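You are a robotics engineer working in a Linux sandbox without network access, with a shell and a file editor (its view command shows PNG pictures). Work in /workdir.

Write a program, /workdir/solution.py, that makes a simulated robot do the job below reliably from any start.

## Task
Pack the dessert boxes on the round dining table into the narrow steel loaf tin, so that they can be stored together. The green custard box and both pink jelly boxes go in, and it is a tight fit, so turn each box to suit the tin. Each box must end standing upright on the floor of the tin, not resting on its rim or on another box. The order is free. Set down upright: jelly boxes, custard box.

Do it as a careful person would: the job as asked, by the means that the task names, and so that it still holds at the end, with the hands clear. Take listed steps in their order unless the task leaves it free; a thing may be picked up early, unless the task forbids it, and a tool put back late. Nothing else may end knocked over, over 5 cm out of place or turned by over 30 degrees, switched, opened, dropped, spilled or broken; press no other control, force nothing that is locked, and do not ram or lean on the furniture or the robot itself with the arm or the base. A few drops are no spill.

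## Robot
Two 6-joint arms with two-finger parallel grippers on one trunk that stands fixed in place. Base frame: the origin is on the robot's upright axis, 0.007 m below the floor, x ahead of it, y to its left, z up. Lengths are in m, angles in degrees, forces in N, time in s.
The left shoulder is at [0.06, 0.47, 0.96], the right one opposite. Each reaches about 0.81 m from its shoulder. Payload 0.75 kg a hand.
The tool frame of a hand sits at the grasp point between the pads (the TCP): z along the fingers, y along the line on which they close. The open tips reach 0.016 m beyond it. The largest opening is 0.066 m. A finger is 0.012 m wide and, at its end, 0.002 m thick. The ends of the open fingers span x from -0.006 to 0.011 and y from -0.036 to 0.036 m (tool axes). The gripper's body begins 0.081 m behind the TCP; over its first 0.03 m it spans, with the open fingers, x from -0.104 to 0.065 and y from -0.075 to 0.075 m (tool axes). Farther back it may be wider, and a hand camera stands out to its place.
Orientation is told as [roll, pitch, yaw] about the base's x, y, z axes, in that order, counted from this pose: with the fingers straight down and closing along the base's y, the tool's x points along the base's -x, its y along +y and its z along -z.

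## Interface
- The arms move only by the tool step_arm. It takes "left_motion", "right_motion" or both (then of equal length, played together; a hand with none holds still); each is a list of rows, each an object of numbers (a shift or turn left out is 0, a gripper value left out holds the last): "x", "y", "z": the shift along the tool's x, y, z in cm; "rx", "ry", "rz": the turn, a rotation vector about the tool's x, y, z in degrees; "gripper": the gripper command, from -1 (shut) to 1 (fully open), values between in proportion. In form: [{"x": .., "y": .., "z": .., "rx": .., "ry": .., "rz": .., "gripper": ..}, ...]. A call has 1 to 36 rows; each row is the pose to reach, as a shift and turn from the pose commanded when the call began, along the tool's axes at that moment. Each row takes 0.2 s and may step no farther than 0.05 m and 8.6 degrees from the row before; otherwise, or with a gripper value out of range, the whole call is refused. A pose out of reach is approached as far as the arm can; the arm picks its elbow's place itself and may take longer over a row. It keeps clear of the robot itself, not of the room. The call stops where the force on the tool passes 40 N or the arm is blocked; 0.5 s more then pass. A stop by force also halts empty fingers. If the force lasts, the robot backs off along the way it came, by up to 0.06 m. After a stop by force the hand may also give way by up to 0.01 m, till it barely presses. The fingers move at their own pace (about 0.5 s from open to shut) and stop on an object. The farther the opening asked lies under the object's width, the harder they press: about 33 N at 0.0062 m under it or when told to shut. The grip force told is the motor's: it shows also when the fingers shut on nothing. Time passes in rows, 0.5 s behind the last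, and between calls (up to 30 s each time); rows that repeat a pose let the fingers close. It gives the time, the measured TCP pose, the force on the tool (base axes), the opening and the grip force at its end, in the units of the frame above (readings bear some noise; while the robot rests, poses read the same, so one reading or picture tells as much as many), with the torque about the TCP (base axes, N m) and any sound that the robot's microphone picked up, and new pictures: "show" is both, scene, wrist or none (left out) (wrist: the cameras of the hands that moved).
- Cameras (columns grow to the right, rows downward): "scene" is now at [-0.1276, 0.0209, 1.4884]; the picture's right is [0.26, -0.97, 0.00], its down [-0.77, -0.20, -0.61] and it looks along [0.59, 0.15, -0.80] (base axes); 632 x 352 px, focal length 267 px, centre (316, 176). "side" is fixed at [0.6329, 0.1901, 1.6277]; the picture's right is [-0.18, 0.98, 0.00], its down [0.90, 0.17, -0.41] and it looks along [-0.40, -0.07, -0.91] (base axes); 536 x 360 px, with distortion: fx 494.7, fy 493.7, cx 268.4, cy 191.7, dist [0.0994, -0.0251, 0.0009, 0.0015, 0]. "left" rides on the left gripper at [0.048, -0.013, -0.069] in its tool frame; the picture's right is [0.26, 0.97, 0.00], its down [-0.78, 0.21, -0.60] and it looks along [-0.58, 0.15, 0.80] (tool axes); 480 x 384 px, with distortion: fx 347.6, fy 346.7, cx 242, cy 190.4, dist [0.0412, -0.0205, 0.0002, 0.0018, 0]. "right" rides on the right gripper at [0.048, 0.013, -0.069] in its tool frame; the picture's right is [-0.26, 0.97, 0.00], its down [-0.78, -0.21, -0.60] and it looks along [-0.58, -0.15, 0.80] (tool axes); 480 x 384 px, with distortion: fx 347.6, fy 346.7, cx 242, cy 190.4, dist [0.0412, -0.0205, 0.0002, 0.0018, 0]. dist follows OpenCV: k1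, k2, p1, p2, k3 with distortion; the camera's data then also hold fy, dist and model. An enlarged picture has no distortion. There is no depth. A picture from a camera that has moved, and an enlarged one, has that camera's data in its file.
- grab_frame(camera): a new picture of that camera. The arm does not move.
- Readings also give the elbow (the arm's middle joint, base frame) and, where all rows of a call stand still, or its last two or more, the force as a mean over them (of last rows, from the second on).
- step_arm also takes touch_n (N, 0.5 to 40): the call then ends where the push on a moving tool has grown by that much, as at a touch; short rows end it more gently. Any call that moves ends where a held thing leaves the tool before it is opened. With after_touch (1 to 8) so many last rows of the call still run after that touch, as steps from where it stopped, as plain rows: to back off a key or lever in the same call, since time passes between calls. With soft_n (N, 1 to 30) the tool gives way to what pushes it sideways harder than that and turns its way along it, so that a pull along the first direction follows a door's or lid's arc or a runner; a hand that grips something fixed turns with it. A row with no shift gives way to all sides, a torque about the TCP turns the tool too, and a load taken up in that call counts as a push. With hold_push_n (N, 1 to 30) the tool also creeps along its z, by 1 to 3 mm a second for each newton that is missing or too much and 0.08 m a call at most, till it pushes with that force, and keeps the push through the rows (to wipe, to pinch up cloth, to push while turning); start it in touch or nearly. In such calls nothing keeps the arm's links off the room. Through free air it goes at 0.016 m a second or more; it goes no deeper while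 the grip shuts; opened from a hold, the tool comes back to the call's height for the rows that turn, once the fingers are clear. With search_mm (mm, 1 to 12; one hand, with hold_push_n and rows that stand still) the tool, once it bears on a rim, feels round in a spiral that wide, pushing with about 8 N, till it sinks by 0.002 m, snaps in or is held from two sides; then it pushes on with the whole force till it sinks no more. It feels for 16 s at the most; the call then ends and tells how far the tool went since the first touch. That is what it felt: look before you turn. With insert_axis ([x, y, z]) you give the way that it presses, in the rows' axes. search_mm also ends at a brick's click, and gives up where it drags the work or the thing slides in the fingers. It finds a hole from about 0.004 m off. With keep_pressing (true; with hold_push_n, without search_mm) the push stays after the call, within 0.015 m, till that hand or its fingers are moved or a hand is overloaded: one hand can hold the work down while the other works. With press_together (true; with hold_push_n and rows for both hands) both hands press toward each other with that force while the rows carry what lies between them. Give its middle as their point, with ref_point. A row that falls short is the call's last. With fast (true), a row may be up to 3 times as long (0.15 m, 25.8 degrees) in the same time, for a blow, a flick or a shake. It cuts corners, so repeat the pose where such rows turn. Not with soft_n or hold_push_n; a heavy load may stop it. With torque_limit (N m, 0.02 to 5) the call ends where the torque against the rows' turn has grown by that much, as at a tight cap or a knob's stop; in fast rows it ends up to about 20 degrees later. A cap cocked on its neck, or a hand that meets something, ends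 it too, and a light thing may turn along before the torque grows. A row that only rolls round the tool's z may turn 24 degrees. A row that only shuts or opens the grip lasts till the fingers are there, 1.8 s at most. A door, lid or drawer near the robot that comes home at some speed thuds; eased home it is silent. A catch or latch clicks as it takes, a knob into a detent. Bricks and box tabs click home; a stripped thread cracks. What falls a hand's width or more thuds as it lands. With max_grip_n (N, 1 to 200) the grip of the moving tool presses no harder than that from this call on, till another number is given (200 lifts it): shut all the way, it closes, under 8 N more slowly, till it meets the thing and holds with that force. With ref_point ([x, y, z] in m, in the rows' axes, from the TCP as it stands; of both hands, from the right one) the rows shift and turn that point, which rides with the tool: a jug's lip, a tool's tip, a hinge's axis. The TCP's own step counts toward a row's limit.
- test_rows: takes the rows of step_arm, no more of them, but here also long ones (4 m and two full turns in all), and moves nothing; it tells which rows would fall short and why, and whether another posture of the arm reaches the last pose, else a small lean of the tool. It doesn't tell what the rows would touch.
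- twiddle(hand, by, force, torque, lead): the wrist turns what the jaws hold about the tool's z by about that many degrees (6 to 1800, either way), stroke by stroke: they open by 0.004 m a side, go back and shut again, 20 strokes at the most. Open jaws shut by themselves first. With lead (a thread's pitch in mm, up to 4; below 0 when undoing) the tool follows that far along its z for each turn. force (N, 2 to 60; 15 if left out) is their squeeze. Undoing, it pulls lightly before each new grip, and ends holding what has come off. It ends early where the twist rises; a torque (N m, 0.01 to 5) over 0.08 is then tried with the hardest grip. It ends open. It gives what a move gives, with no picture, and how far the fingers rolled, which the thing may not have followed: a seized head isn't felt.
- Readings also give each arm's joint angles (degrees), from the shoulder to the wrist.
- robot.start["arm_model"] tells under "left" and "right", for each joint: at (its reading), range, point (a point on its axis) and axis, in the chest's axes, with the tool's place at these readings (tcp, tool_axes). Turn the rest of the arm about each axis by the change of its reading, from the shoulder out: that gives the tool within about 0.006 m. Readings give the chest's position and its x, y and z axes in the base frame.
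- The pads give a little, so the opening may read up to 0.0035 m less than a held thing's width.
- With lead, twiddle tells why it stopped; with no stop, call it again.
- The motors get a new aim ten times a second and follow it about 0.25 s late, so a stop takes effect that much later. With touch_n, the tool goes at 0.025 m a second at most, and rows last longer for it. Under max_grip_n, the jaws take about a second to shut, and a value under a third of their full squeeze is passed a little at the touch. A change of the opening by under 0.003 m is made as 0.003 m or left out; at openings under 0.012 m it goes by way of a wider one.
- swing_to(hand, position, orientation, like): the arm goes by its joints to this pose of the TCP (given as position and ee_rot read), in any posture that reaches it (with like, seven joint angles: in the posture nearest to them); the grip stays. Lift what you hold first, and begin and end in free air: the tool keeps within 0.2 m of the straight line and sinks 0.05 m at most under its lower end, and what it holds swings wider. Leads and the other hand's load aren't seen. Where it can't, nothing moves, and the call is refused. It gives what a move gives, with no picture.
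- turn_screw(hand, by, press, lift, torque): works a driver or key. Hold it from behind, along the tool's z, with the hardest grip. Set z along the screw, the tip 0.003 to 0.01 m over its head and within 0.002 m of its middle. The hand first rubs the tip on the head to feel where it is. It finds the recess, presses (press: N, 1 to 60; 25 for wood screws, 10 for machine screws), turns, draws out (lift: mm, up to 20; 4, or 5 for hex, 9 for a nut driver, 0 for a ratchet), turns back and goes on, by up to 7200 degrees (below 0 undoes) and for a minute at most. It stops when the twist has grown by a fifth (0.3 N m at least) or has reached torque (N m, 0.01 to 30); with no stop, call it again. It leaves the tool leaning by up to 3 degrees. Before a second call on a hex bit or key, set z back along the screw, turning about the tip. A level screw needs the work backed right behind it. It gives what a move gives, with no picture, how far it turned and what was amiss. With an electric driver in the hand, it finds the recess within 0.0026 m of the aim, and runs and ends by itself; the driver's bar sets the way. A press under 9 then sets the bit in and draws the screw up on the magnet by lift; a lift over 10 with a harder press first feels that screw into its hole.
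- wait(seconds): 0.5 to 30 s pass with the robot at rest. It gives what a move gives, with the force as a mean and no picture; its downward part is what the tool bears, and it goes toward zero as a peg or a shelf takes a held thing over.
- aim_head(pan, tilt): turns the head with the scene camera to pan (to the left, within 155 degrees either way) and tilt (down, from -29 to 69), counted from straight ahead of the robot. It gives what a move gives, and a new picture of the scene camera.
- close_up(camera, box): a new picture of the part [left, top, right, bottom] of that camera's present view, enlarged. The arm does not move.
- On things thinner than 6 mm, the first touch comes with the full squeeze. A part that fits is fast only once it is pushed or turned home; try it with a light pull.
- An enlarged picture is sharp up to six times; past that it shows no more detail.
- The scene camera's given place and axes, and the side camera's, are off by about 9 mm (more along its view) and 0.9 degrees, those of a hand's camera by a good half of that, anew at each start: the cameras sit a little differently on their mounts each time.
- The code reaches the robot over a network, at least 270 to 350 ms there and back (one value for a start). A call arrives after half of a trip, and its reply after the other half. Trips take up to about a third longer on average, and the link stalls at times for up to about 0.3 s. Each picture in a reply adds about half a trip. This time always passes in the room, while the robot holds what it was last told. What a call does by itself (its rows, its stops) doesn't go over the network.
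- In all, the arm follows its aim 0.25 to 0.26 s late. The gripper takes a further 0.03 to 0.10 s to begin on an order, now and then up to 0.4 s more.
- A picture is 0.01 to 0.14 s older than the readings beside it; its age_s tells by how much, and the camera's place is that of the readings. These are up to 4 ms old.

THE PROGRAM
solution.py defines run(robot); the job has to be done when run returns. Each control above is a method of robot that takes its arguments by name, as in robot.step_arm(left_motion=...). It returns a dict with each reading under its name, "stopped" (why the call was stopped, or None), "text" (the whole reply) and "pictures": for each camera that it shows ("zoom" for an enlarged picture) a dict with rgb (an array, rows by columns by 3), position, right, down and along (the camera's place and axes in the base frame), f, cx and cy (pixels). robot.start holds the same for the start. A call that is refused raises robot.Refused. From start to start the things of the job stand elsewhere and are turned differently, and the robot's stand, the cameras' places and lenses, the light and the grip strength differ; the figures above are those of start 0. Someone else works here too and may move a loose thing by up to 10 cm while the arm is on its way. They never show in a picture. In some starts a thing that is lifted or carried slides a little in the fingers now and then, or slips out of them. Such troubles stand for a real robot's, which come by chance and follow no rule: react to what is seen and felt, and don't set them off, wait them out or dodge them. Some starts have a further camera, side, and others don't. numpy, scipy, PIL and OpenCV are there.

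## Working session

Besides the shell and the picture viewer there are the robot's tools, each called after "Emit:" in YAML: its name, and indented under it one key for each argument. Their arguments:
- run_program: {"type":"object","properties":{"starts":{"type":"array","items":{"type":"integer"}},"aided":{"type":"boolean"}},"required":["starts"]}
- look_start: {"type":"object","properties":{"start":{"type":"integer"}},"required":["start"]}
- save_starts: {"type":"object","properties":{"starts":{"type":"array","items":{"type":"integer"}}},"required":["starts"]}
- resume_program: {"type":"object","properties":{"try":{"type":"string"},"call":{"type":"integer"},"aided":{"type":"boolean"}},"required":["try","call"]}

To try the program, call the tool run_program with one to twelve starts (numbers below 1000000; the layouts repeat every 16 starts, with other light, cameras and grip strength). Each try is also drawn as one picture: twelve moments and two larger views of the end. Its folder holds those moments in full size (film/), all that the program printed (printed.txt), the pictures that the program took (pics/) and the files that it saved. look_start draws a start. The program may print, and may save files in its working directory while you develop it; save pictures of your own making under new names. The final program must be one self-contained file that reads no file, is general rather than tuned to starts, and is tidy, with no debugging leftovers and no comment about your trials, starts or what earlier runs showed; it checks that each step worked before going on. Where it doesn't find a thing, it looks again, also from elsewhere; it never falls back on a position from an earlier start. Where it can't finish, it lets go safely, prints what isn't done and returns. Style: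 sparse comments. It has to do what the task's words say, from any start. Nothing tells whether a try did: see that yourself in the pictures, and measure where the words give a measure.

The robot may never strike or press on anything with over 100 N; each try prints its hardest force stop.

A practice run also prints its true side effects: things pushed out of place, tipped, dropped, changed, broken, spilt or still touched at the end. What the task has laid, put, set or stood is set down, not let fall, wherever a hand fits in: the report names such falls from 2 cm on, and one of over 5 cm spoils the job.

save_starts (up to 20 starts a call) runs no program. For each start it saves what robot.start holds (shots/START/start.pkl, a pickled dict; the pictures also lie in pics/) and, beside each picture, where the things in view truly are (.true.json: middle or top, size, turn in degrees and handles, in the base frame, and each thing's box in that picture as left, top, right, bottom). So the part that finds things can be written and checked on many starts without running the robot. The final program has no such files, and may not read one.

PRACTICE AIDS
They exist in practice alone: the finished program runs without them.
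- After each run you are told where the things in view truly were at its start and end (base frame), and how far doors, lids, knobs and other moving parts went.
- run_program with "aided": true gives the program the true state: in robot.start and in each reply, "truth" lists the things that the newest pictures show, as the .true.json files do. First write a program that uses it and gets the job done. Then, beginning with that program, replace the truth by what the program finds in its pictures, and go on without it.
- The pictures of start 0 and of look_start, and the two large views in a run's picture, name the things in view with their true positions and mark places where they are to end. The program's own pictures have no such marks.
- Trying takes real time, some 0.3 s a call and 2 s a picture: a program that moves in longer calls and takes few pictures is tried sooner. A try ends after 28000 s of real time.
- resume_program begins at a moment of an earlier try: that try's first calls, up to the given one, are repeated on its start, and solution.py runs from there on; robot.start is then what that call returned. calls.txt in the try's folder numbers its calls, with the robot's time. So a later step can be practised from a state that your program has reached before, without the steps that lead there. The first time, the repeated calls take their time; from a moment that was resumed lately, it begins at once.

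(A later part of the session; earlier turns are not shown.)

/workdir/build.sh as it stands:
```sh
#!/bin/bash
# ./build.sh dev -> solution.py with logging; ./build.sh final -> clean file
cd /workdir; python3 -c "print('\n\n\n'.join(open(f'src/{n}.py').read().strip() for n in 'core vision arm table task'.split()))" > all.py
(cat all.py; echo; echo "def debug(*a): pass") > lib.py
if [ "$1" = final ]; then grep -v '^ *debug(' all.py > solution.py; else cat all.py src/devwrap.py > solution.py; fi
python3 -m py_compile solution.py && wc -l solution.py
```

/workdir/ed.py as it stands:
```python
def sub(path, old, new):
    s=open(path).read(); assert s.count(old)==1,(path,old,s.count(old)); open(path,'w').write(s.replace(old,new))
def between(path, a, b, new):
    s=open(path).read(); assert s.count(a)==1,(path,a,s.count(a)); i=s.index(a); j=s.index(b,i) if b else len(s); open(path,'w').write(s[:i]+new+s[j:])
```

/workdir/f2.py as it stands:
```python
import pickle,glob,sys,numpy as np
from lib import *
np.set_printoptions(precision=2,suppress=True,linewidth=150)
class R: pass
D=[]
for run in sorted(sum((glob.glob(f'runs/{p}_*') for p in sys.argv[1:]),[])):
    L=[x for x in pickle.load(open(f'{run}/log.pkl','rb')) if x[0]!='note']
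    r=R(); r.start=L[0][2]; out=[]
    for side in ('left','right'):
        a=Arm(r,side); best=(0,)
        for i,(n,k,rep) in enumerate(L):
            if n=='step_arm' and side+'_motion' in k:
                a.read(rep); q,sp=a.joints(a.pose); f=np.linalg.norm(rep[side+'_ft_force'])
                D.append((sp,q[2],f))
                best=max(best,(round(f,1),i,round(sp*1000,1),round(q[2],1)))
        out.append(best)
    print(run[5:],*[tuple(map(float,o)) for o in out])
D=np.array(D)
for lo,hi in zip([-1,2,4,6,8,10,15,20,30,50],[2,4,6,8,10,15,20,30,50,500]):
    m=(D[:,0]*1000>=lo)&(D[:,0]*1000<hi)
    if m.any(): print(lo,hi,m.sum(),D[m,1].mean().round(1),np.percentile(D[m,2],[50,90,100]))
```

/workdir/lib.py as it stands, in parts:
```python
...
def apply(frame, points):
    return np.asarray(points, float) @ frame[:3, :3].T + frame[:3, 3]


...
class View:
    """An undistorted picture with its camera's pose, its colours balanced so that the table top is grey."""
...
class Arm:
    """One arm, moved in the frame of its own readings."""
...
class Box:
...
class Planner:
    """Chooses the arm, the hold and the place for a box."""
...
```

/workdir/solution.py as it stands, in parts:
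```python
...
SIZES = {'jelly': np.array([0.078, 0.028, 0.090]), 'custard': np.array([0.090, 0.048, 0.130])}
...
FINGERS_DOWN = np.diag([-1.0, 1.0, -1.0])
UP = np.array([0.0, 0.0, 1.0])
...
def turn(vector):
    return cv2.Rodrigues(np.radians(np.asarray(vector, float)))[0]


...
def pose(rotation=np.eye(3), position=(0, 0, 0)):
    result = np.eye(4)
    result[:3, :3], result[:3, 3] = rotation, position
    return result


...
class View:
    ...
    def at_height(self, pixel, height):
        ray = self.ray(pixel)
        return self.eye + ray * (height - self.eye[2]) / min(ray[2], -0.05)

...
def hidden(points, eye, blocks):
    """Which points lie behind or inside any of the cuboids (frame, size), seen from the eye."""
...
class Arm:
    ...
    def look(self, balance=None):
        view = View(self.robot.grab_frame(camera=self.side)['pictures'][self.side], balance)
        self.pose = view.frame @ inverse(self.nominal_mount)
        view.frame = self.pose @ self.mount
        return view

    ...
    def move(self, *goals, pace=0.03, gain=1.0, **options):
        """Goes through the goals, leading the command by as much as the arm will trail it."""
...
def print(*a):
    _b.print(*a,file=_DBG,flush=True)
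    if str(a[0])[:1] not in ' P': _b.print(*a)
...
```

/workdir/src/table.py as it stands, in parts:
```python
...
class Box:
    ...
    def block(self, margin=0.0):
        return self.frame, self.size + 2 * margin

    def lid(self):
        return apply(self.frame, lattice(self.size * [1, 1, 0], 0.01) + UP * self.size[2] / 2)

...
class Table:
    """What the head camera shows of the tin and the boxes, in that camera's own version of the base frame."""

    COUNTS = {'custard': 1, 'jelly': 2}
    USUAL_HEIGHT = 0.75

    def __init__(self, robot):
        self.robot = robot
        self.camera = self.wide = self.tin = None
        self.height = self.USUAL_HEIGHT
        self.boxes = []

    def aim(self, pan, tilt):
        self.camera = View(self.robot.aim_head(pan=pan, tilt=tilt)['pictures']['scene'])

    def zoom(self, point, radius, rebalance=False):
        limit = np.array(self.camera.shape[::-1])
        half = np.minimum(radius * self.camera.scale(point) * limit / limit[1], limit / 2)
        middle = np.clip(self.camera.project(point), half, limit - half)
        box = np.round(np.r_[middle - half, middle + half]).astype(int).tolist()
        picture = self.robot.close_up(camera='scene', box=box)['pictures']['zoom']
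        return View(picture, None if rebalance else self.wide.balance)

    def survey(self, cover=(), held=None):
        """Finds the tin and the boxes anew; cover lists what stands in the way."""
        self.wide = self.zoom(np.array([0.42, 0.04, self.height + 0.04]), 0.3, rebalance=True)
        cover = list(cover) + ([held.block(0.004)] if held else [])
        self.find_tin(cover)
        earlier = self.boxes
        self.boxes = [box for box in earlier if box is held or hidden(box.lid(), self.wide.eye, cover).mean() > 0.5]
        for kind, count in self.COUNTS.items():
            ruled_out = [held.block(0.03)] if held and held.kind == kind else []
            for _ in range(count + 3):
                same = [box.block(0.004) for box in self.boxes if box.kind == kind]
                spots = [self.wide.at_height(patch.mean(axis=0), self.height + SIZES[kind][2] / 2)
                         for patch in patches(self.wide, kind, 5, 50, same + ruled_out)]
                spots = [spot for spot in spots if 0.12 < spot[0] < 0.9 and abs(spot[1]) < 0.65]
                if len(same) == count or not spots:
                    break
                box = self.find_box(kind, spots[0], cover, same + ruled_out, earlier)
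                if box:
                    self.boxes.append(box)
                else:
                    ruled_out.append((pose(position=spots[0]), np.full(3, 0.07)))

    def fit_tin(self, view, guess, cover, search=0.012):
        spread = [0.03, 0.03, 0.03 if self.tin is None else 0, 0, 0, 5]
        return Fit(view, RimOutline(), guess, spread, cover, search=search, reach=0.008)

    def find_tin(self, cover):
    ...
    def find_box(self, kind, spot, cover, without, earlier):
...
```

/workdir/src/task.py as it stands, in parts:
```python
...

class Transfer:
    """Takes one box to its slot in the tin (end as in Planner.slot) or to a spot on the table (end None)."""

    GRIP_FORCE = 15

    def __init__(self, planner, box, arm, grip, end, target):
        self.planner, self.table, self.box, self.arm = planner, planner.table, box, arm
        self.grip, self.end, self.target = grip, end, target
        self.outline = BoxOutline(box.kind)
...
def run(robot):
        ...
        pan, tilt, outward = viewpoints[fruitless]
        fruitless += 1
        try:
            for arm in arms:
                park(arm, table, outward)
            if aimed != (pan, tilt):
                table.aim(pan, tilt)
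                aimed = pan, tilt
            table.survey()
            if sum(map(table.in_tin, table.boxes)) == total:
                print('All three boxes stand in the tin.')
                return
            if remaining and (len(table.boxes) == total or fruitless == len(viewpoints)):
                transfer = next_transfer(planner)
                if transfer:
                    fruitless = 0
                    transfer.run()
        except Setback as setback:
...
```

```bash
cd /workdir && python3 - <<'EOF'
from ed import *
between('src/table.py','    def survey(','    def fit_tin(','''    def survey(self, cover=(), held=None, glances=()):
        """Finds the tin and the boxes anew; cover lists what stands in the way, glances are views from elsewhere."""
        self.wide = self.zoom(np.r_[self.MIDDLE_OF_REACH, self.height + 0.04], 0.3, rebalance=True)
        cover = list(cover) + ([held.block(0.004)] if held else [])
        self.find_tin(cover)
        earlier = self.boxes
        self.boxes = [box for box in earlier if box is held or hidden(box.lid(), self.wide.eye, cover).mean() > 0.5]
        for view, (kind, count) in itertools.product([self.wide, *glances], self.COUNTS.items()):
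            ruled_out = [held.block(0.03)] if held and held.kind == kind else []
            for _ in range(count + 3):
                same = [box.block(0.004) for box in self.boxes if box.kind == kind]
                spots = [view.at_height(patch.mean(axis=0), self.height + SIZES[kind][2] / 2)
                         for patch in patches(view, kind, 5, 50, same + ruled_out)]
                spots = [spot for spot in spots if 0.12 < spot[0] < 0.9 and abs(spot[1]) < 0.65]
                if len(same) == count or not spots:
                    break
                box = self.find_box(kind, spots[0], cover, same + ruled_out, earlier)
                if box:
                    self.boxes.append(box)
                else:
                    ruled_out.append((pose(position=spots[0]), np.full(3, 0.07)))

''')
sub('src/table.py','''    USUAL_HEIGHT = 0.75
''','''    USUAL_HEIGHT = 0.75
    MIDDLE_OF_REACH = (0.42, 0.04)
''')
sub('src/task.py','''class Transfer:''','''def glance(arm):
    """A view across the table from a parked hand."""
    parked = arm.pose
    arm.move(pose(turn(UP * -75 * arm.sign) @ FINGERS_DOWN, parked[:3, 3]))
    view = arm.look()
    arm.move(parked)
    return view


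class Transfer:''')
sub('src/task.py','''            table.survey()
''','''            table.survey(glances=[glance(arm) for arm in arms if fruitless > 2])
''')
EOF
cat > src/fake2.py <<'EOF'

_pt=patches; _sv=Table.survey; _T=[]
def _survey(s,*a,**k):
    _T[:]=[s,not (a or k.get('held'))]; _sv(s,*a,**k); print('found',len(s.boxes),'glances',len(k.get('glances',())))
Table.survey=_survey
def patches(view,*a):
    return [] if _T and view is _T[0].wide and not _T[0].__dict__.get('ok') else _pt(view,*a)
_nt=next_transfer
def next_transfer(p):
    p.table.ok=True; return _nt(p)
EOF
./build.sh dev; cat src/fake2.py >> solution.py
```

```text
1319 solution.py
```

Emit:
run_program:
  starts: [78,87,90]
  aided: true

```text
start 78: the program ran to its end; ended at 249 s after 170 calls; force stops 0; side effects: none; picture: runs/011_start78/film.png
truly, at the start (base frame, m): jelly powder box middle [0.566, 0.239, 0.804], turned -3.0 degrees; loaf tin top [0.504, 0.022, 0.763], turned -3.0 degrees; jelly powder box middle [0.543, -0.2, 0.804], turned -3.0 degrees; custard powder box middle [0.637, 0.076, 0.824], turned -93.0 degrees; loaf tin middle [0.504, 0.022, 0.794], turned -3.0 degrees
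truly, at the end (base frame, m): jelly powder box middle [0.511, 0.097, 0.808], turned -3.0 degrees; loaf tin top [0.504, 0.022, 0.763], turned -3.0 degrees; jelly powder box middle [0.503, -0.053, 0.808], turned -3.0 degrees; custard powder box middle [0.637, 0.076, 0.824], turned -93.0 degrees
truly, parts that move: kitchen timer dial turns from 0 (shut) to 355 (open) degrees: 0 at the start, 0 to 0 on the way, 0 at the end
found 0 glances 0
found 0 glances 0
found 3 glances 2
found 3 glances 0
found 3 glances 0
found 3 glances 0
found 3 glances 0
found 3 glances 0
found 3 glances 2
found 3 glances 2
Not done: 1 custard box(es) not standing in the tin.
cpu 28

start 87: the program ran to its end; ended at 374 s after 280 calls; force stops 0; side effects: none; picture: runs/011_start87/film.png
truly, at the start (base frame, m): jelly powder box middle [0.482, 0.133, 0.804], turned 2.0 degrees; loaf tin top [0.44, -0.088, 0.763], turned 2.0 degrees; jelly powder box middle [0.498, -0.306, 0.804], turned 2.0 degrees; custard powder box middle [0.568, -0.024, 0.824], turned -88.0 degrees; loaf tin middle [0.44, -0.088, 0.794], turned 2.0 degrees
truly, at the end (base frame, m): jelly powder box middle [0.438, -0.012, 0.808], turned 2.0 degrees; loaf tin top [0.44, -0.088, 0.763], turned 2.0 degrees; jelly powder box middle [0.441, -0.159, 0.808], turned 1.0 degrees; custard powder box middle [0.439, -0.087, 0.828], turned -88.0 degrees
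truly, parts that move: kitchen timer dial turns from 0 (shut) to 355 (open) degrees: 0 at the start, 0 to 0 on the way, 0 at the end
found 0 glances 0
found 0 glances 0
found 3 glances 2
found 3 glances 0
found 3 glances 0
found 3 glances 0
found 3 glances 0
found 3 glances 0
found 3 glances 0
found 3 glances 0
!! 208 ['stopped in row 6 (left hand): the held thing left the tool; the commanded pose is now the measured one']
Looking again: stopped in row 6 (left hand): the held thing left the tool; the commanded pose is now the measured one
found 3 glances 0
found 3 glances 0
found 3 glances 0
found 3 glances 0
All three boxes stand in the tin.
cpu 46

start 90: the program ran to its end; ended at 271 s after 201 calls; force stops 0; side effects: none; picture: runs/011_start90/film.png
truly, at the start (base frame, m): jelly powder box middle [0.381, 0.262, 0.787], turned 0.0 degrees; loaf tin top [0.331, 0.042, 0.746], turned 0.0 degrees; jelly powder box middle [0.381, -0.178, 0.787], turned 0.0 degrees; custard powder box middle [0.461, 0.102, 0.807], turned -90.0 degrees; loaf tin middle [0.331, 0.042, 0.777], turned 0.0 degrees; kitchen timer dial middle [0.631, -0.158, 0.79], turned to 0.0 degrees (shut 0.0, open 355.0); kitchen timer middle [0.631, -0.158, 0.759], turned -90.0 degrees
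truly, at the end (base frame, m): jelly powder box middle [0.332, 0.116, 0.791], turned 0.0 degrees; loaf tin top [0.331, 0.042, 0.746], turned 0.0 degrees; jelly powder box middle [0.333, -0.029, 0.791], turned 0.0 degrees; custard powder box middle [0.332, 0.044, 0.811], turned -90.0 degrees
truly, parts that move: kitchen timer dial turns from 0 (shut) to 355 (open) degrees: 0 at the start, 0 to 0 on the way, 0 at the end
found 0 glances 0
found 0 glances 0
found 3 glances 2
found 3 glances 0
found 3 glances 0
found 3 glances 0
found 3 glances 0
found 3 glances 0
found 3 glances 0
All three boxes stand in the tin.
cpu 22
```

Emit:
save_starts:
  starts: [20,21,22,23,24,25,26,27,28,29,30,31,32,33,60,61,62,63,78,87]

```text
shots/20: start.pkl, pics/000_scene.true.json, pics/000_right.true.json, pics/000_left.true.json, pics/000_side.true.json
shots/21: start.pkl, pics/000_scene.true.json, pics/000_right.true.json, pics/000_left.true.json, pics/000_side.true.json
shots/22: start.pkl, pics/000_scene.true.json, pics/000_right.true.json, pics/000_left.true.json, pics/000_side.true.json
shots/23: start.pkl, pics/000_scene.true.json, pics/000_right.true.json, pics/000_left.true.json, pics/000_side.true.json
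shots/24: start.pkl, pics/000_scene.true.json, pics/000_right.true.json, pics/000_left.true.json, pics/000_side.true.json
shots/25: start.pkl, pics/000_scene.true.json, pics/000_right.true.json, pics/000_left.true.json, pics/000_side.true.json
shots/26: start.pkl, pics/000_scene.true.json, pics/000_right.true.json, pics/000_left.true.json, pics/000_side.true.json
shots/27: start.pkl, pics/000_scene.true.json, pics/000_right.true.json, pics/000_left.true.json, pics/000_side.true.json
shots/28: start.pkl, pics/000_scene.true.json, pics/000_right.true.json, pics/000_left.true.json, pics/000_side.true.json
shots/29: start.pkl, pics/000_scene.true.json, pics/000_right.true.json, pics/000_left.true.json, pics/000_side.true.json
shots/30: start.pkl, pics/000_scene.true.json, pics/000_right.true.json, pics/000_left.true.json, pics/000_side.true.json
shots/31: start.pkl, pics/000_scene.true.json, pics/000_right.true.json, pics/000_left.true.json, pics/000_side.true.json
shots/32: start.pkl, pics/000_scene.true.json, pics/000_right.true.json, pics/000_left.true.json, pics/000_side.true.json
shots/33: start.pkl, pics/000_scene.true.json, pics/000_right.true.json, pics/000_left.true.json, pics/000_side.true.json
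shots/60: start.pkl, pics/000_scene.true.json, pics/000_right.true.json, pics/000_left.true.json, pics/000_side.true.json
shots/61: start.pkl, pics/000_scene.true.json, pics/000_right.true.json, pics/000_left.true.json, pics/000_side.true.json
shots/62: start.pkl, pics/000_scene.true.json, pics/000_right.true.json, pics/000_left.true.json, pics/000_side.true.json
shots/63: start.pkl, pics/000_scene.true.json, pics/000_right.true.json, pics/000_left.true.json, pics/000_side.true.json
shots/78: start.pkl, pics/000_scene.true.json, pics/000_right.true.json, pics/000_left.true.json, pics/000_side.true.json
shots/87: start.pkl, pics/000_scene.true.json, pics/000_right.true.json, pics/000_left.true.json, pics/000_side.true.json
```

View /workdir/runs/011_start78/film.png

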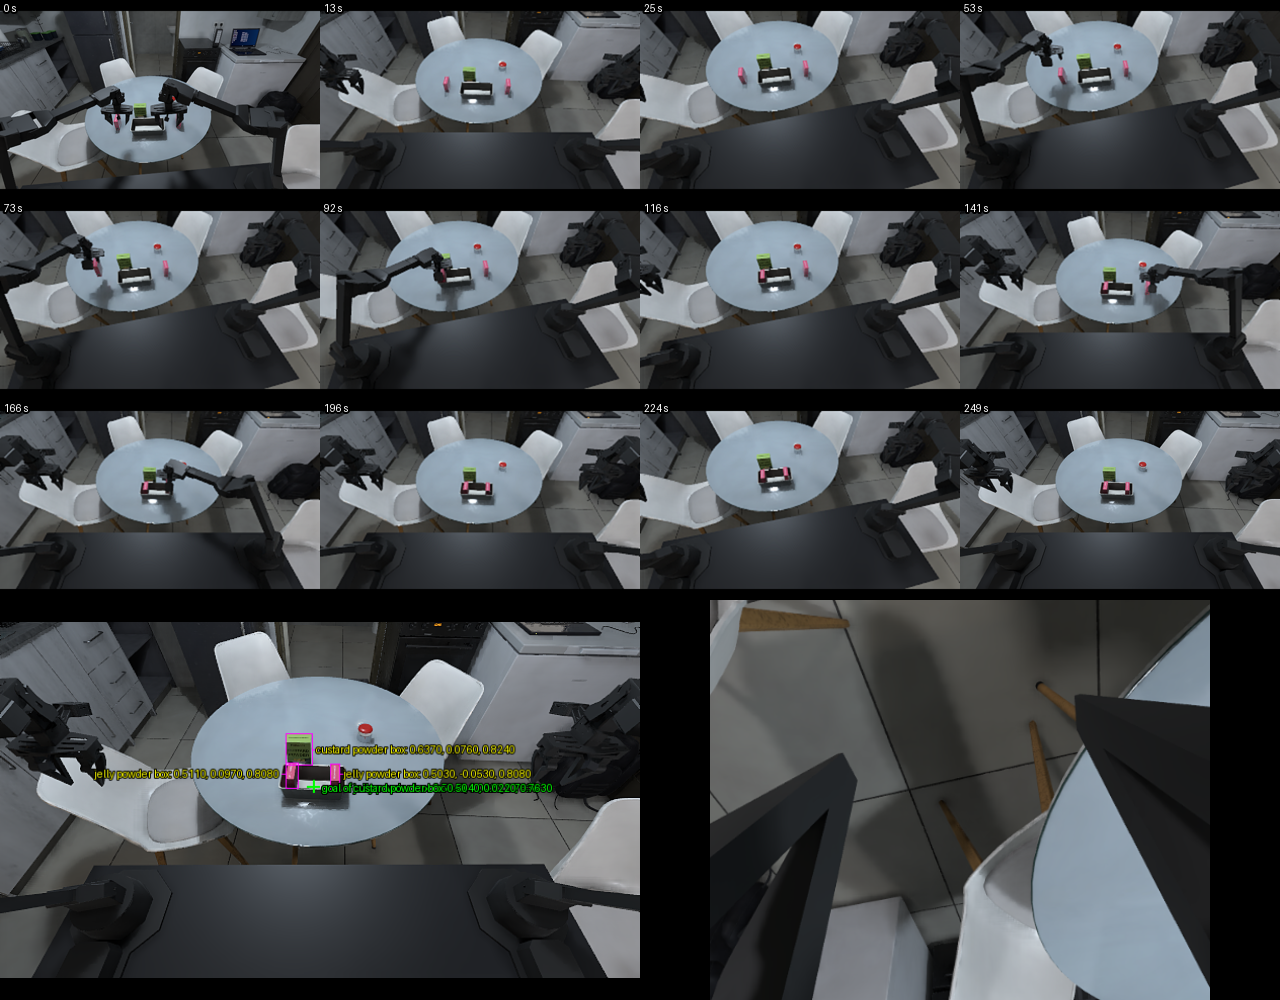

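Emit:
save_starts:
  starts: [200,201,202,203,204,205,206,207,208,209,210,211,212,213,214,215,216,217,218,219]

```text
shots/200: start.pkl, pics/000_scene.true.json, pics/000_right.true.json, pics/000_left.true.json, pics/000_side.true.json
shots/201: start.pkl, pics/000_scene.true.json, pics/000_right.true.json, pics/000_left.true.json, pics/000_side.true.json
shots/202: start.pkl, pics/000_scene.true.json, pics/000_right.true.json, pics/000_left.true.json, pics/000_side.true.json
shots/203: start.pkl, pics/000_scene.true.json, pics/000_right.true.json, pics/000_left.true.json, pics/000_side.true.json
shots/204: start.pkl, pics/000_scene.true.json, pics/000_right.true.json, pics/000_left.true.json, pics/000_side.true.json
shots/205: start.pkl, pics/000_scene.true.json, pics/000_right.true.json, pics/000_left.true.json, pics/000_side.true.json
shots/206: start.pkl, pics/000_scene.true.json, pics/000_right.true.json, pics/000_left.true.json, pics/000_side.true.json
shots/207: start.pkl, pics/000_scene.true.json, pics/000_right.true.json, pics/000_left.true.json, pics/000_side.true.json
shots/208: start.pkl, pics/000_scene.true.json, pics/000_right.true.json, pics/000_left.true.json, pics/000_side.true.json
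shots/209: start.pkl, pics/000_scene.true.json, pics/000_right.true.json, pics/000_left.true.json, pics/000_side.true.json
shots/210: start.pkl, pics/000_scene.true.json, pics/000_right.true.json, pics/000_left.true.json, pics/000_side.true.json
shots/211: start.pkl, pics/000_scene.true.json, pics/000_right.true.json, pics/000_left.true.json, pics/000_side.true.json
shots/212: start.pkl, pics/000_scene.true.json, pics/000_right.true.json, pics/000_left.true.json, pics/000_side.true.json
shots/213: start.pkl, pics/000_scene.true.json, pics/000_right.true.json, pics/000_left.true.json, pics/000_side.true.json
shots/214: start.pkl, pics/000_scene.true.json, pics/000_right.true.json, pics/000_left.true.json, pics/000_side.true.json
shots/215: start.pkl, pics/000_scene.true.json, pics/000_right.true.json, pics/000_left.true.json, pics/000_side.true.json
shots/216: start.pkl, pics/000_scene.true.json, pics/000_right.true.json, pics/000_left.true.json, pics/000_side.true.json
shots/217: start.pkl, pics/000_scene.true.json, pics/000_right.true.json, pics/000_left.true.json, pics/000_side.true.json
shots/218: start.pkl, pics/000_scene.true.json, pics/000_right.true.json, pics/000_left.true.json, pics/000_side.true.json
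shots/219: start.pkl, pics/000_scene.true.json, pics/000_right.true.json, pics/000_left.true.json, pics/000_side.true.json
```

Emit:
save_starts:
  starts: [220,221,222,223,224,225,226,227,228,229,230,231,232,233,234,235,236,237,238,239]

```text
shots/220: start.pkl, pics/000_scene.true.json, pics/000_right.true.json, pics/000_left.true.json, pics/000_side.true.json
shots/221: start.pkl, pics/000_scene.true.json, pics/000_right.true.json, pics/000_left.true.json, pics/000_side.true.json
shots/222: start.pkl, pics/000_scene.true.json, pics/000_right.true.json, pics/000_left.true.json, pics/000_side.true.json
shots/223: start.pkl, pics/000_scene.true.json, pics/000_right.true.json, pics/000_left.true.json, pics/000_side.true.json
shots/224: start.pkl, pics/000_scene.true.json, pics/000_right.true.json, pics/000_left.true.json, pics/000_side.true.json
shots/225: start.pkl, pics/000_scene.true.json, pics/000_right.true.json, pics/000_left.true.json, pics/000_side.true.json
shots/226: start.pkl, pics/000_scene.true.json, pics/000_right.true.json, pics/000_left.true.json, pics/000_side.true.json
shots/227: start.pkl, pics/000_scene.true.json, pics/000_right.true.json, pics/000_left.true.json, pics/000_side.true.json
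shots/228: start.pkl, pics/000_scene.true.json, pics/000_right.true.json, pics/000_left.true.json, pics/000_side.true.json
shots/229: start.pkl, pics/000_scene.true.json, pics/000_right.true.json, pics/000_left.true.json, pics/000_side.true.json
shots/230: start.pkl, pics/000_scene.true.json, pics/000_right.true.json, pics/000_left.true.json, pics/000_side.true.json
shots/231: start.pkl, pics/000_scene.true.json, pics/000_right.true.json, pics/000_left.true.json, pics/000_side.true.json
shots/232: start.pkl, pics/000_scene.true.json, pics/000_right.true.json, pics/000_left.true.json, pics/000_side.true.json
shots/233: start.pkl, pics/000_scene.true.json, pics/000_right.true.json, pics/000_left.true.json, pics/000_side.true.json
shots/234: start.pkl, pics/000_scene.true.json, pics/000_right.true.json, pics/000_left.true.json, pics/000_side.true.json
shots/235: start.pkl, pics/000_scene.true.json, pics/000_right.true.json, pics/000_left.true.json, pics/000_side.true.json
shots/236: start.pkl, pics/000_scene.true.json, pics/000_right.true.json, pics/000_left.true.json, pics/000_side.true.json
shots/237: start.pkl, pics/000_scene.true.json, pics/000_right.true.json, pics/000_left.true.json, pics/000_side.true.json
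shots/238: start.pkl, pics/000_scene.true.json, pics/000_right.true.json, pics/000_left.true.json, pics/000_side.true.json
shots/239: start.pkl, pics/000_scene.true.json, pics/000_right.true.json, pics/000_left.true.json, pics/000_side.true.json
```

```bash
cd /workdir && cat > lay.py <<'EOF'
import json,glob,collections
D=collections.defaultdict(lambda:collections.defaultdict(list))
for d in glob.glob('shots/*'):
    s=int(d[6:]); T=sum((json.load(open(f)) for f in glob.glob(d+'/pics/*.true.json')),[])
    t=[t for t in T if t['name']=='loaf tin' and 'top' in t][0]
    D[s%16][(*[round(x,2) for x in t['top'][:2]],t['yaw'])].append(s)
for k in sorted(D): print(k,*[f'{p}:{len(v) if len(v)>2 else v}' for p,v in D[k].items()])
EOF
python3 lay.py
```

```text
Traceback (most recent call last):
  File "/workdir/lay.py", line 4, in <module>
    s=int(d[6:]); T=sum((json.load(open(f)) for f in glob.glob(d+'/pics/*.true.json')),[])
                    ~~~^^^^^^^^^^^^^^^^^^^^^^^^^^^^^^^^^^^^^^^^^^^^^^^^^^^^^^^^^^^^^^^^^^^
TypeError: can only concatenate list (not "dict") to list
```

```bash
cd /workdir && python3 -c "
import json; d=json.load(open('shots/78/pics/000_scene.true.json')); print({k:str(v)[:200] for k,v in d.items()})"; sed -i "s/json.load(open(f)) for/[v for v in json.load(open(f)).values() if isinstance(v,list) and v and isinstance(v[0],dict)][:1] for/; s/^    t=\[t for t in T /    T=sum(T,[])\n    t=[t for t in T /" lay.py; python3 lay.py
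```

```text
{'time_s': '0.0', 'things': "[{'name': 'jelly powder box', 'centre': [0.566, 0.239, 0.804], 'size': [0.078, 0.028, 0.09], 'yaw': -3.0, 'tilt': 0, 'foot_top_z': [0.759, 0.849], 'box': [224, 204, 241, 236]}, {'name': 'loaf tin', 't"}
0 (0.39, 0.14, 7.0):5
1 (0.44, 0.01, 3.0):[33] (0.34, 0.06, 3.0):4
2 (0.37, 0.03, -3.0):4
3 (0.38, 0.03, 0.0):4
4 (0.43, -0.05, 5.0):[212] (0.32, 0.1, 5.0):3
5 (0.43, 0.12, 4.0):4
6 (0.37, 0.0, 4.0):4
7 (0.44, -0.09, 2.0):[87] (0.33, 0.11, 2.0):4
8 (0.44, 0.1, 4.0):5
9 (0.39, 0.07, -2.0):4 (0.43, -0.03, -2.0):[217]
10 (0.33, 0.04, 0.0):5
11 (0.38, 0.1, 4.0):5
12 (0.34, 0.07, 5.0):5 (0.45, -0.07, 5.0):[220]
13 (0.39, 0.13, 5.0):6
14 (0.35, 0.03, -3.0):5 (0.5, 0.02, -3.0):[30, 78]
15 (0.38, 0.05, 7.0):5 (0.44, -0.04, 7.0):[15]
```

```bash
cd /workdir && cat > p2.py <<'EOF'
import os; os.environ['OMP_NUM_THREADS']='1'; os.environ['OPENBLAS_NUM_THREADS']='1'
import pickle,glob,sys,time,numpy as np
from lib import *
from multiprocessing import Pool
class R: pass
L=pickle.load(open('runs/011_start78/log.pkl','rb')); r=R(); r.start=L[0][2]
cam=[View(rep['pictures']['scene']) for n,kw,rep in L if n=='aim_head'][0]; del L
def scene(x,y,yaw,h=0.752):
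    arms=[Arm(r,s) for s in('left','right')]; t=Table(r); t.camera=t.wide=cam; t.height=h
    F=pose(turn(UP*yaw),[x,y,h]); t.tin=F@pose(turn(UP*90),UP*.035)
    t.boxes=[Box('jelly',F@pose(position=[.05,s*.22,.045])) for s in(1,-1)]+[Box('custard',F@pose(turn(UP*90),[.13,.06,.065]))]
    c=apply(F,[.3,0,0])[:2]; tm=apply(F,[.3,-.2,0])[:2]
    t.is_bare=lambda s,rad: np.linalg.norm(s-c)<0.5-rad and np.linalg.norm(s-tm)>.04+rad and s[0]-rad>.235
    return t,arms
def work(a):
    t,arms=scene(*a); p=Planner(t,arms); s='%.2f %5.2f %2d'%a; t0=time.process_time()
    for i in range(7):
        plans=[]; pp=p.plan
        def spy(b):
            w=pp(b); plans.append(w); return w
        p.plan=spy; tr=next_transfer(p); del p.plan
        if not tr: break
        b=tr.box; s+=f"|{b.kind[0]}{tr.arm.side[0]} {','.join('%g'%(g*1000 if 0<abs(g)<1 else g) for g in tr.grip)}{'>' if tr.end is None else ''} c{min(w[0] for w in plans if w):.0f}"
        b.frame=tr.target
    return s+('' if all(map(t.in_tin,t.boxes)) else ' FAIL')
if __name__=='__main__':
    a=scene(.4,0,0)[1][0]; print(a.upper,a.fore,a.hand,a.limits.tolist())
    with Pool(2) as p: print('\n'.join(p.map(work,eval(sys.argv[1]),1)))
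EOF
time python3 p2.py "[(x,y,w) for x in(.44,.48,.52) for y in(-.1,-.04,.02,.13) for w in(-6,6)]"
```

```text
0.30587387923783227 0.30001071647526195 0.19972428495303218 [[-175.0, 175.0], [-104.0, 70.0], [2.0, 178.0], [-175.0, 175.0], [-105.0, 126.0], [-175.0, 175.0]]
0.44 -0.10 -6|jr 0,0,18 c2|jl 180,-15,18> c12|jr 180,-20,3 c8|cr 180,-55,18 c7
0.44 -0.10  6|jr 0,0,18 c2|jl 180,-40,3 c10|cl 0,-60,18 c14
0.44 -0.04 -6|jr 0,0,18 c2|jl 180,-20,3 c7|cr 180,-60,18 c13
0.44 -0.04  6|jr 0,0,18 c2|jl 0,0,18 c7|cl 0,-50,18 c7
0.44  0.02 -6|jl 0,0,18 c2|jr 0,0,18 c3|cl 0,-60,18 c13
0.44  0.02  6|jl 0,0,18 c2|jr 0,0,18 c5|cl 0,-40,18 c5
0.44  0.13 -6|jl 0,0,18 c2|jr 180,-10,18> c7|jl 0,0,18 c3|cl 0,-40,18 c5
0.44  0.13  6|jl 0,0,18 c2|jr 180,-20,18> c9|jl 0,0,18 c5|cl 0,-25,18 c3
0.48 -0.10 -6|jr 0,0,18 c2|jl 180,-40,3 c16|cr 180,-65,18 c15
0.48 -0.10  6|jr 0,0,18 c2|jl 180,-40,3 c16 FAIL
0.48 -0.04 -6|jr 0,0,18 c2|jl 180,-30,3 c8 FAIL
0.48 -0.04  6|jr 0,0,18 c3|jl 180,-25,3 c8|cl 0,-65,18 c15
0.48  0.02 -6|jl 0,0,18 c6|jr 180,-25,3 c8 FAIL
0.48  0.02  6|jl 0,0,18 c3|jr 180,-25,3 c8|cl 0,-55,18 c8
0.48  0.13 -6|jl 0,0,18 c2|jr 180,-20,18> c12|jl 180,-25,3 c8|cl 0,-60,18 c14
0.48  0.13  6|jl 0,0,18 c2|jr 180,-40,18> c16|jl 180,-25,3 c8|cl 0,-40,18 c5
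0.52 -0.10 -6|jr 0,0,18 c2|jl 180,-50,3 c19 FAIL
0.52 -0.10  6|jr 0,0,18 c3|jl 180,-55,3 c23 FAIL
0.52 -0.04 -6|jr 180,-20,3 c7|jl 180,-35,3 c10 FAIL
0.52 -0.04  6|jr 180,-20,3 c8|jl 180,-25,3 c14 FAIL
0.52  0.02 -6|jl 180,-25,3 c8|jr 180,-25,3 c10 FAIL
0.52  0.02  6|jl 180,-25,3 c8|jr 180,-30,3 c9 FAIL
0.52  0.13 -6|jl 0,0,18 c2 FAIL
0.52  0.13  6|jl 0,0,18 c2|jr 180,-55,3 c25|cl 0,-60,18 c10
real	1m56.665s
user	3m39.760s
sys	0m0.427s
```

```bash
cd /workdir && grep -E "PLAN|sight|approach|bias|held " runs/011_start87/dbg.txt | cut -c1-120 | tail -42; grep PLAN runs/011_start78/dbg.txt; python3 f2.py 011
```

```text
 #24 PLAN jelly 1.74 right 0 0 0.018 -1 <443 -165 813 y0.5>
 #26 sight [4.8 6.1 -5.7|-2.1 -1.4 5.3] 1 5.31
 #29 approach 0.053 [-2.4 -0.2 -0.4|0.1 -0.2 0.2] 1 3.62
 #32 approach 0.048 [-0.3 -0.1 -0.0|0.1 -0.1 0.1] 1 3.54
 #36 approach 0 [-1.5 2.0 -0.0|0.2 -0.2 0.3] 1 4
 #36 bias [-0.1 -8.9 6.1|1.8 1.9 -5.9]
 #49 held [1.7 -0.7 0.3|-0.8 1.6 0.2] 0.99 4.52 off [1.6 -0.2 0.2|-1.1 1.8 0.1]
 #53 held [1.9 -0.9 0.2|-0.9 1.5 0.3] 0.992 4.65 off [0.0 0.4 -0.1|0.2 -0.2 0.2]
 #82 PLAN jelly 10.9 left 0 0 0.018 None <305 30 809 y1.0>
 #84 sight [-0.8 -7.4 -1.8|0.5 -1.8 4.2] 0.962 5.16
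 #87 approach 0.053 [-1.4 -2.4 -2.1|-0.4 0.0 -0.2] 1 3.33
 #91 approach 0.048 [0.2 -0.1 0.0|-0.1 -0.1 -0.0] 1 3.71
 #94 approach 0 [-1.1 0.3 0.3|-0.2 0.5 -0.1] 1 4
 #94 bias [6.3 0.5 9.8|0.1 1.4 -3.9]
 #108 held [-4.4 3.2 -0.0|1.6 0.7 -0.1] 0.998 4.17 off [-3.5 3.0 -2.2|1.5 0.6 0.0]
 #131 PLAN jelly 7.63 right 180 -20 0.003 1 <438 -17 813 y0.5>
 #133 sight [10.0 -7.0 1.6|0.8 -0.7 4.9] 1 4
 #137 approach 0.038 [-2.7 2.0 -1.2|-0.4 0.0 0.6] 1 4
 #140 approach 0.033 [-0.6 0.1 0.9|0.3 -1.8 -0.3] 1 4
 #142 approach 0 [-1.3 1.9 0.1|-1.7 1.1 0.5] 1 4
 #142 bias [-2.7 -5.9 4.8|1.1 1.4 -5.8]
 #155 held [2.2 0.9 0.0|0.3 -0.1 -0.1] 1 1.33 off [2.4 0.2 -7.6|0.4 -2.4 -0.7]
 #159 held [1.0 1.3 0.1|0.1 0.0 -0.1] 0.999 1.75 off [-0.5 1.3 1.0|0.0 -0.5 -0.2]
 #187 PLAN custard 14.8 left 0 -60 0.018 0 <438 -89 833 y90.4>
 #189 sight [-3.8 6.8 2.8|1.2 1.3 4.0] 1 4
 #192 approach 0.053 [0.2 -1.1 0.5|-0.6 0.2 -0.1] 1 4
 #196 approach 0.048 [0.0 0.2 -0.1|-0.1 0.1 0.0] 1 4
 #201 approach 0 [1.3 -0.4 -0.3|0.5 -0.0 -0.1] 1 3.33
 #201 bias [3.5 -1.6 6.7|-0.9 -1.6 -3.8]
!! 208 ['stopped in row 6 (left hand): the held thing left the tool; the commanded pose is now the measured one']
Looking again: stopped in row 6 (left hand): the held thing left the tool; the commanded pose is now the measured one
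 #216 PLAN custard 13.9 left 0 -65 0.018 0 <438 -89 833 y90.5>
 #218 sight [-4.1 2.2 -1.1|1.0 1.8 4.4] 0.995 4.15
 #221 approach 0.053 [-0.5 -0.6 0.7|-0.1 0.2 -0.2] 1 4
 #224 approach 0.048 [0.2 0.3 -0.1|0.0 0.0 -0.0] 1 4
 #227 approach 0 [1.4 -0.6 -0.4|0.2 0.0 -0.2] 1 3.83
 #227 bias [4.9 -2.0 7.6|-1.1 -2.1 -4.0]
 #244 held [-4.2 2.8 0.4|2.2 0.7 0.0] 0.998 5.17 off [-3.2 3.1 0.2|2.2 0.7 0.1]
 #250 held [-3.8 2.3 0.3|2.3 0.8 0.2] 0.993 5.12 off [0.8 -0.8 1.7|-0.1 -0.2 0.1]
 #24 PLAN jelly 7.57 left 180 -20 0.003 1 <508 97 794 y-2.7>
 #82 PLAN jelly 8.32 right 180 -25 0.003 -1 <502 -49 794 y-2.7>
011_start78 (28.4, 50.0, 53.9, 60.0) (24.7, 103.0, 40.5, 53.4)
011_start87 (31.3, 191.0, 10.7, 32.8) (30.0, 156.0, 35.4, 50.7)
011_start90 (35.2, 161.0, 40.2, 53.3) (22.7, 106.0, 70.0, 67.0)
8 10 2 31.1 [15.94 23.79 25.75]
10 15 4 33.7 [19.99 31.02 31.28]
15 20 6 37.7 [20.15 25.85 29.53]
20 30 7 45.4 [11.29 27.55 27.76]
30 50 28 53.9 [10.93 26.34 35.23]
50 500 318 82.8 [ 8.57 19.95 28.98]
```

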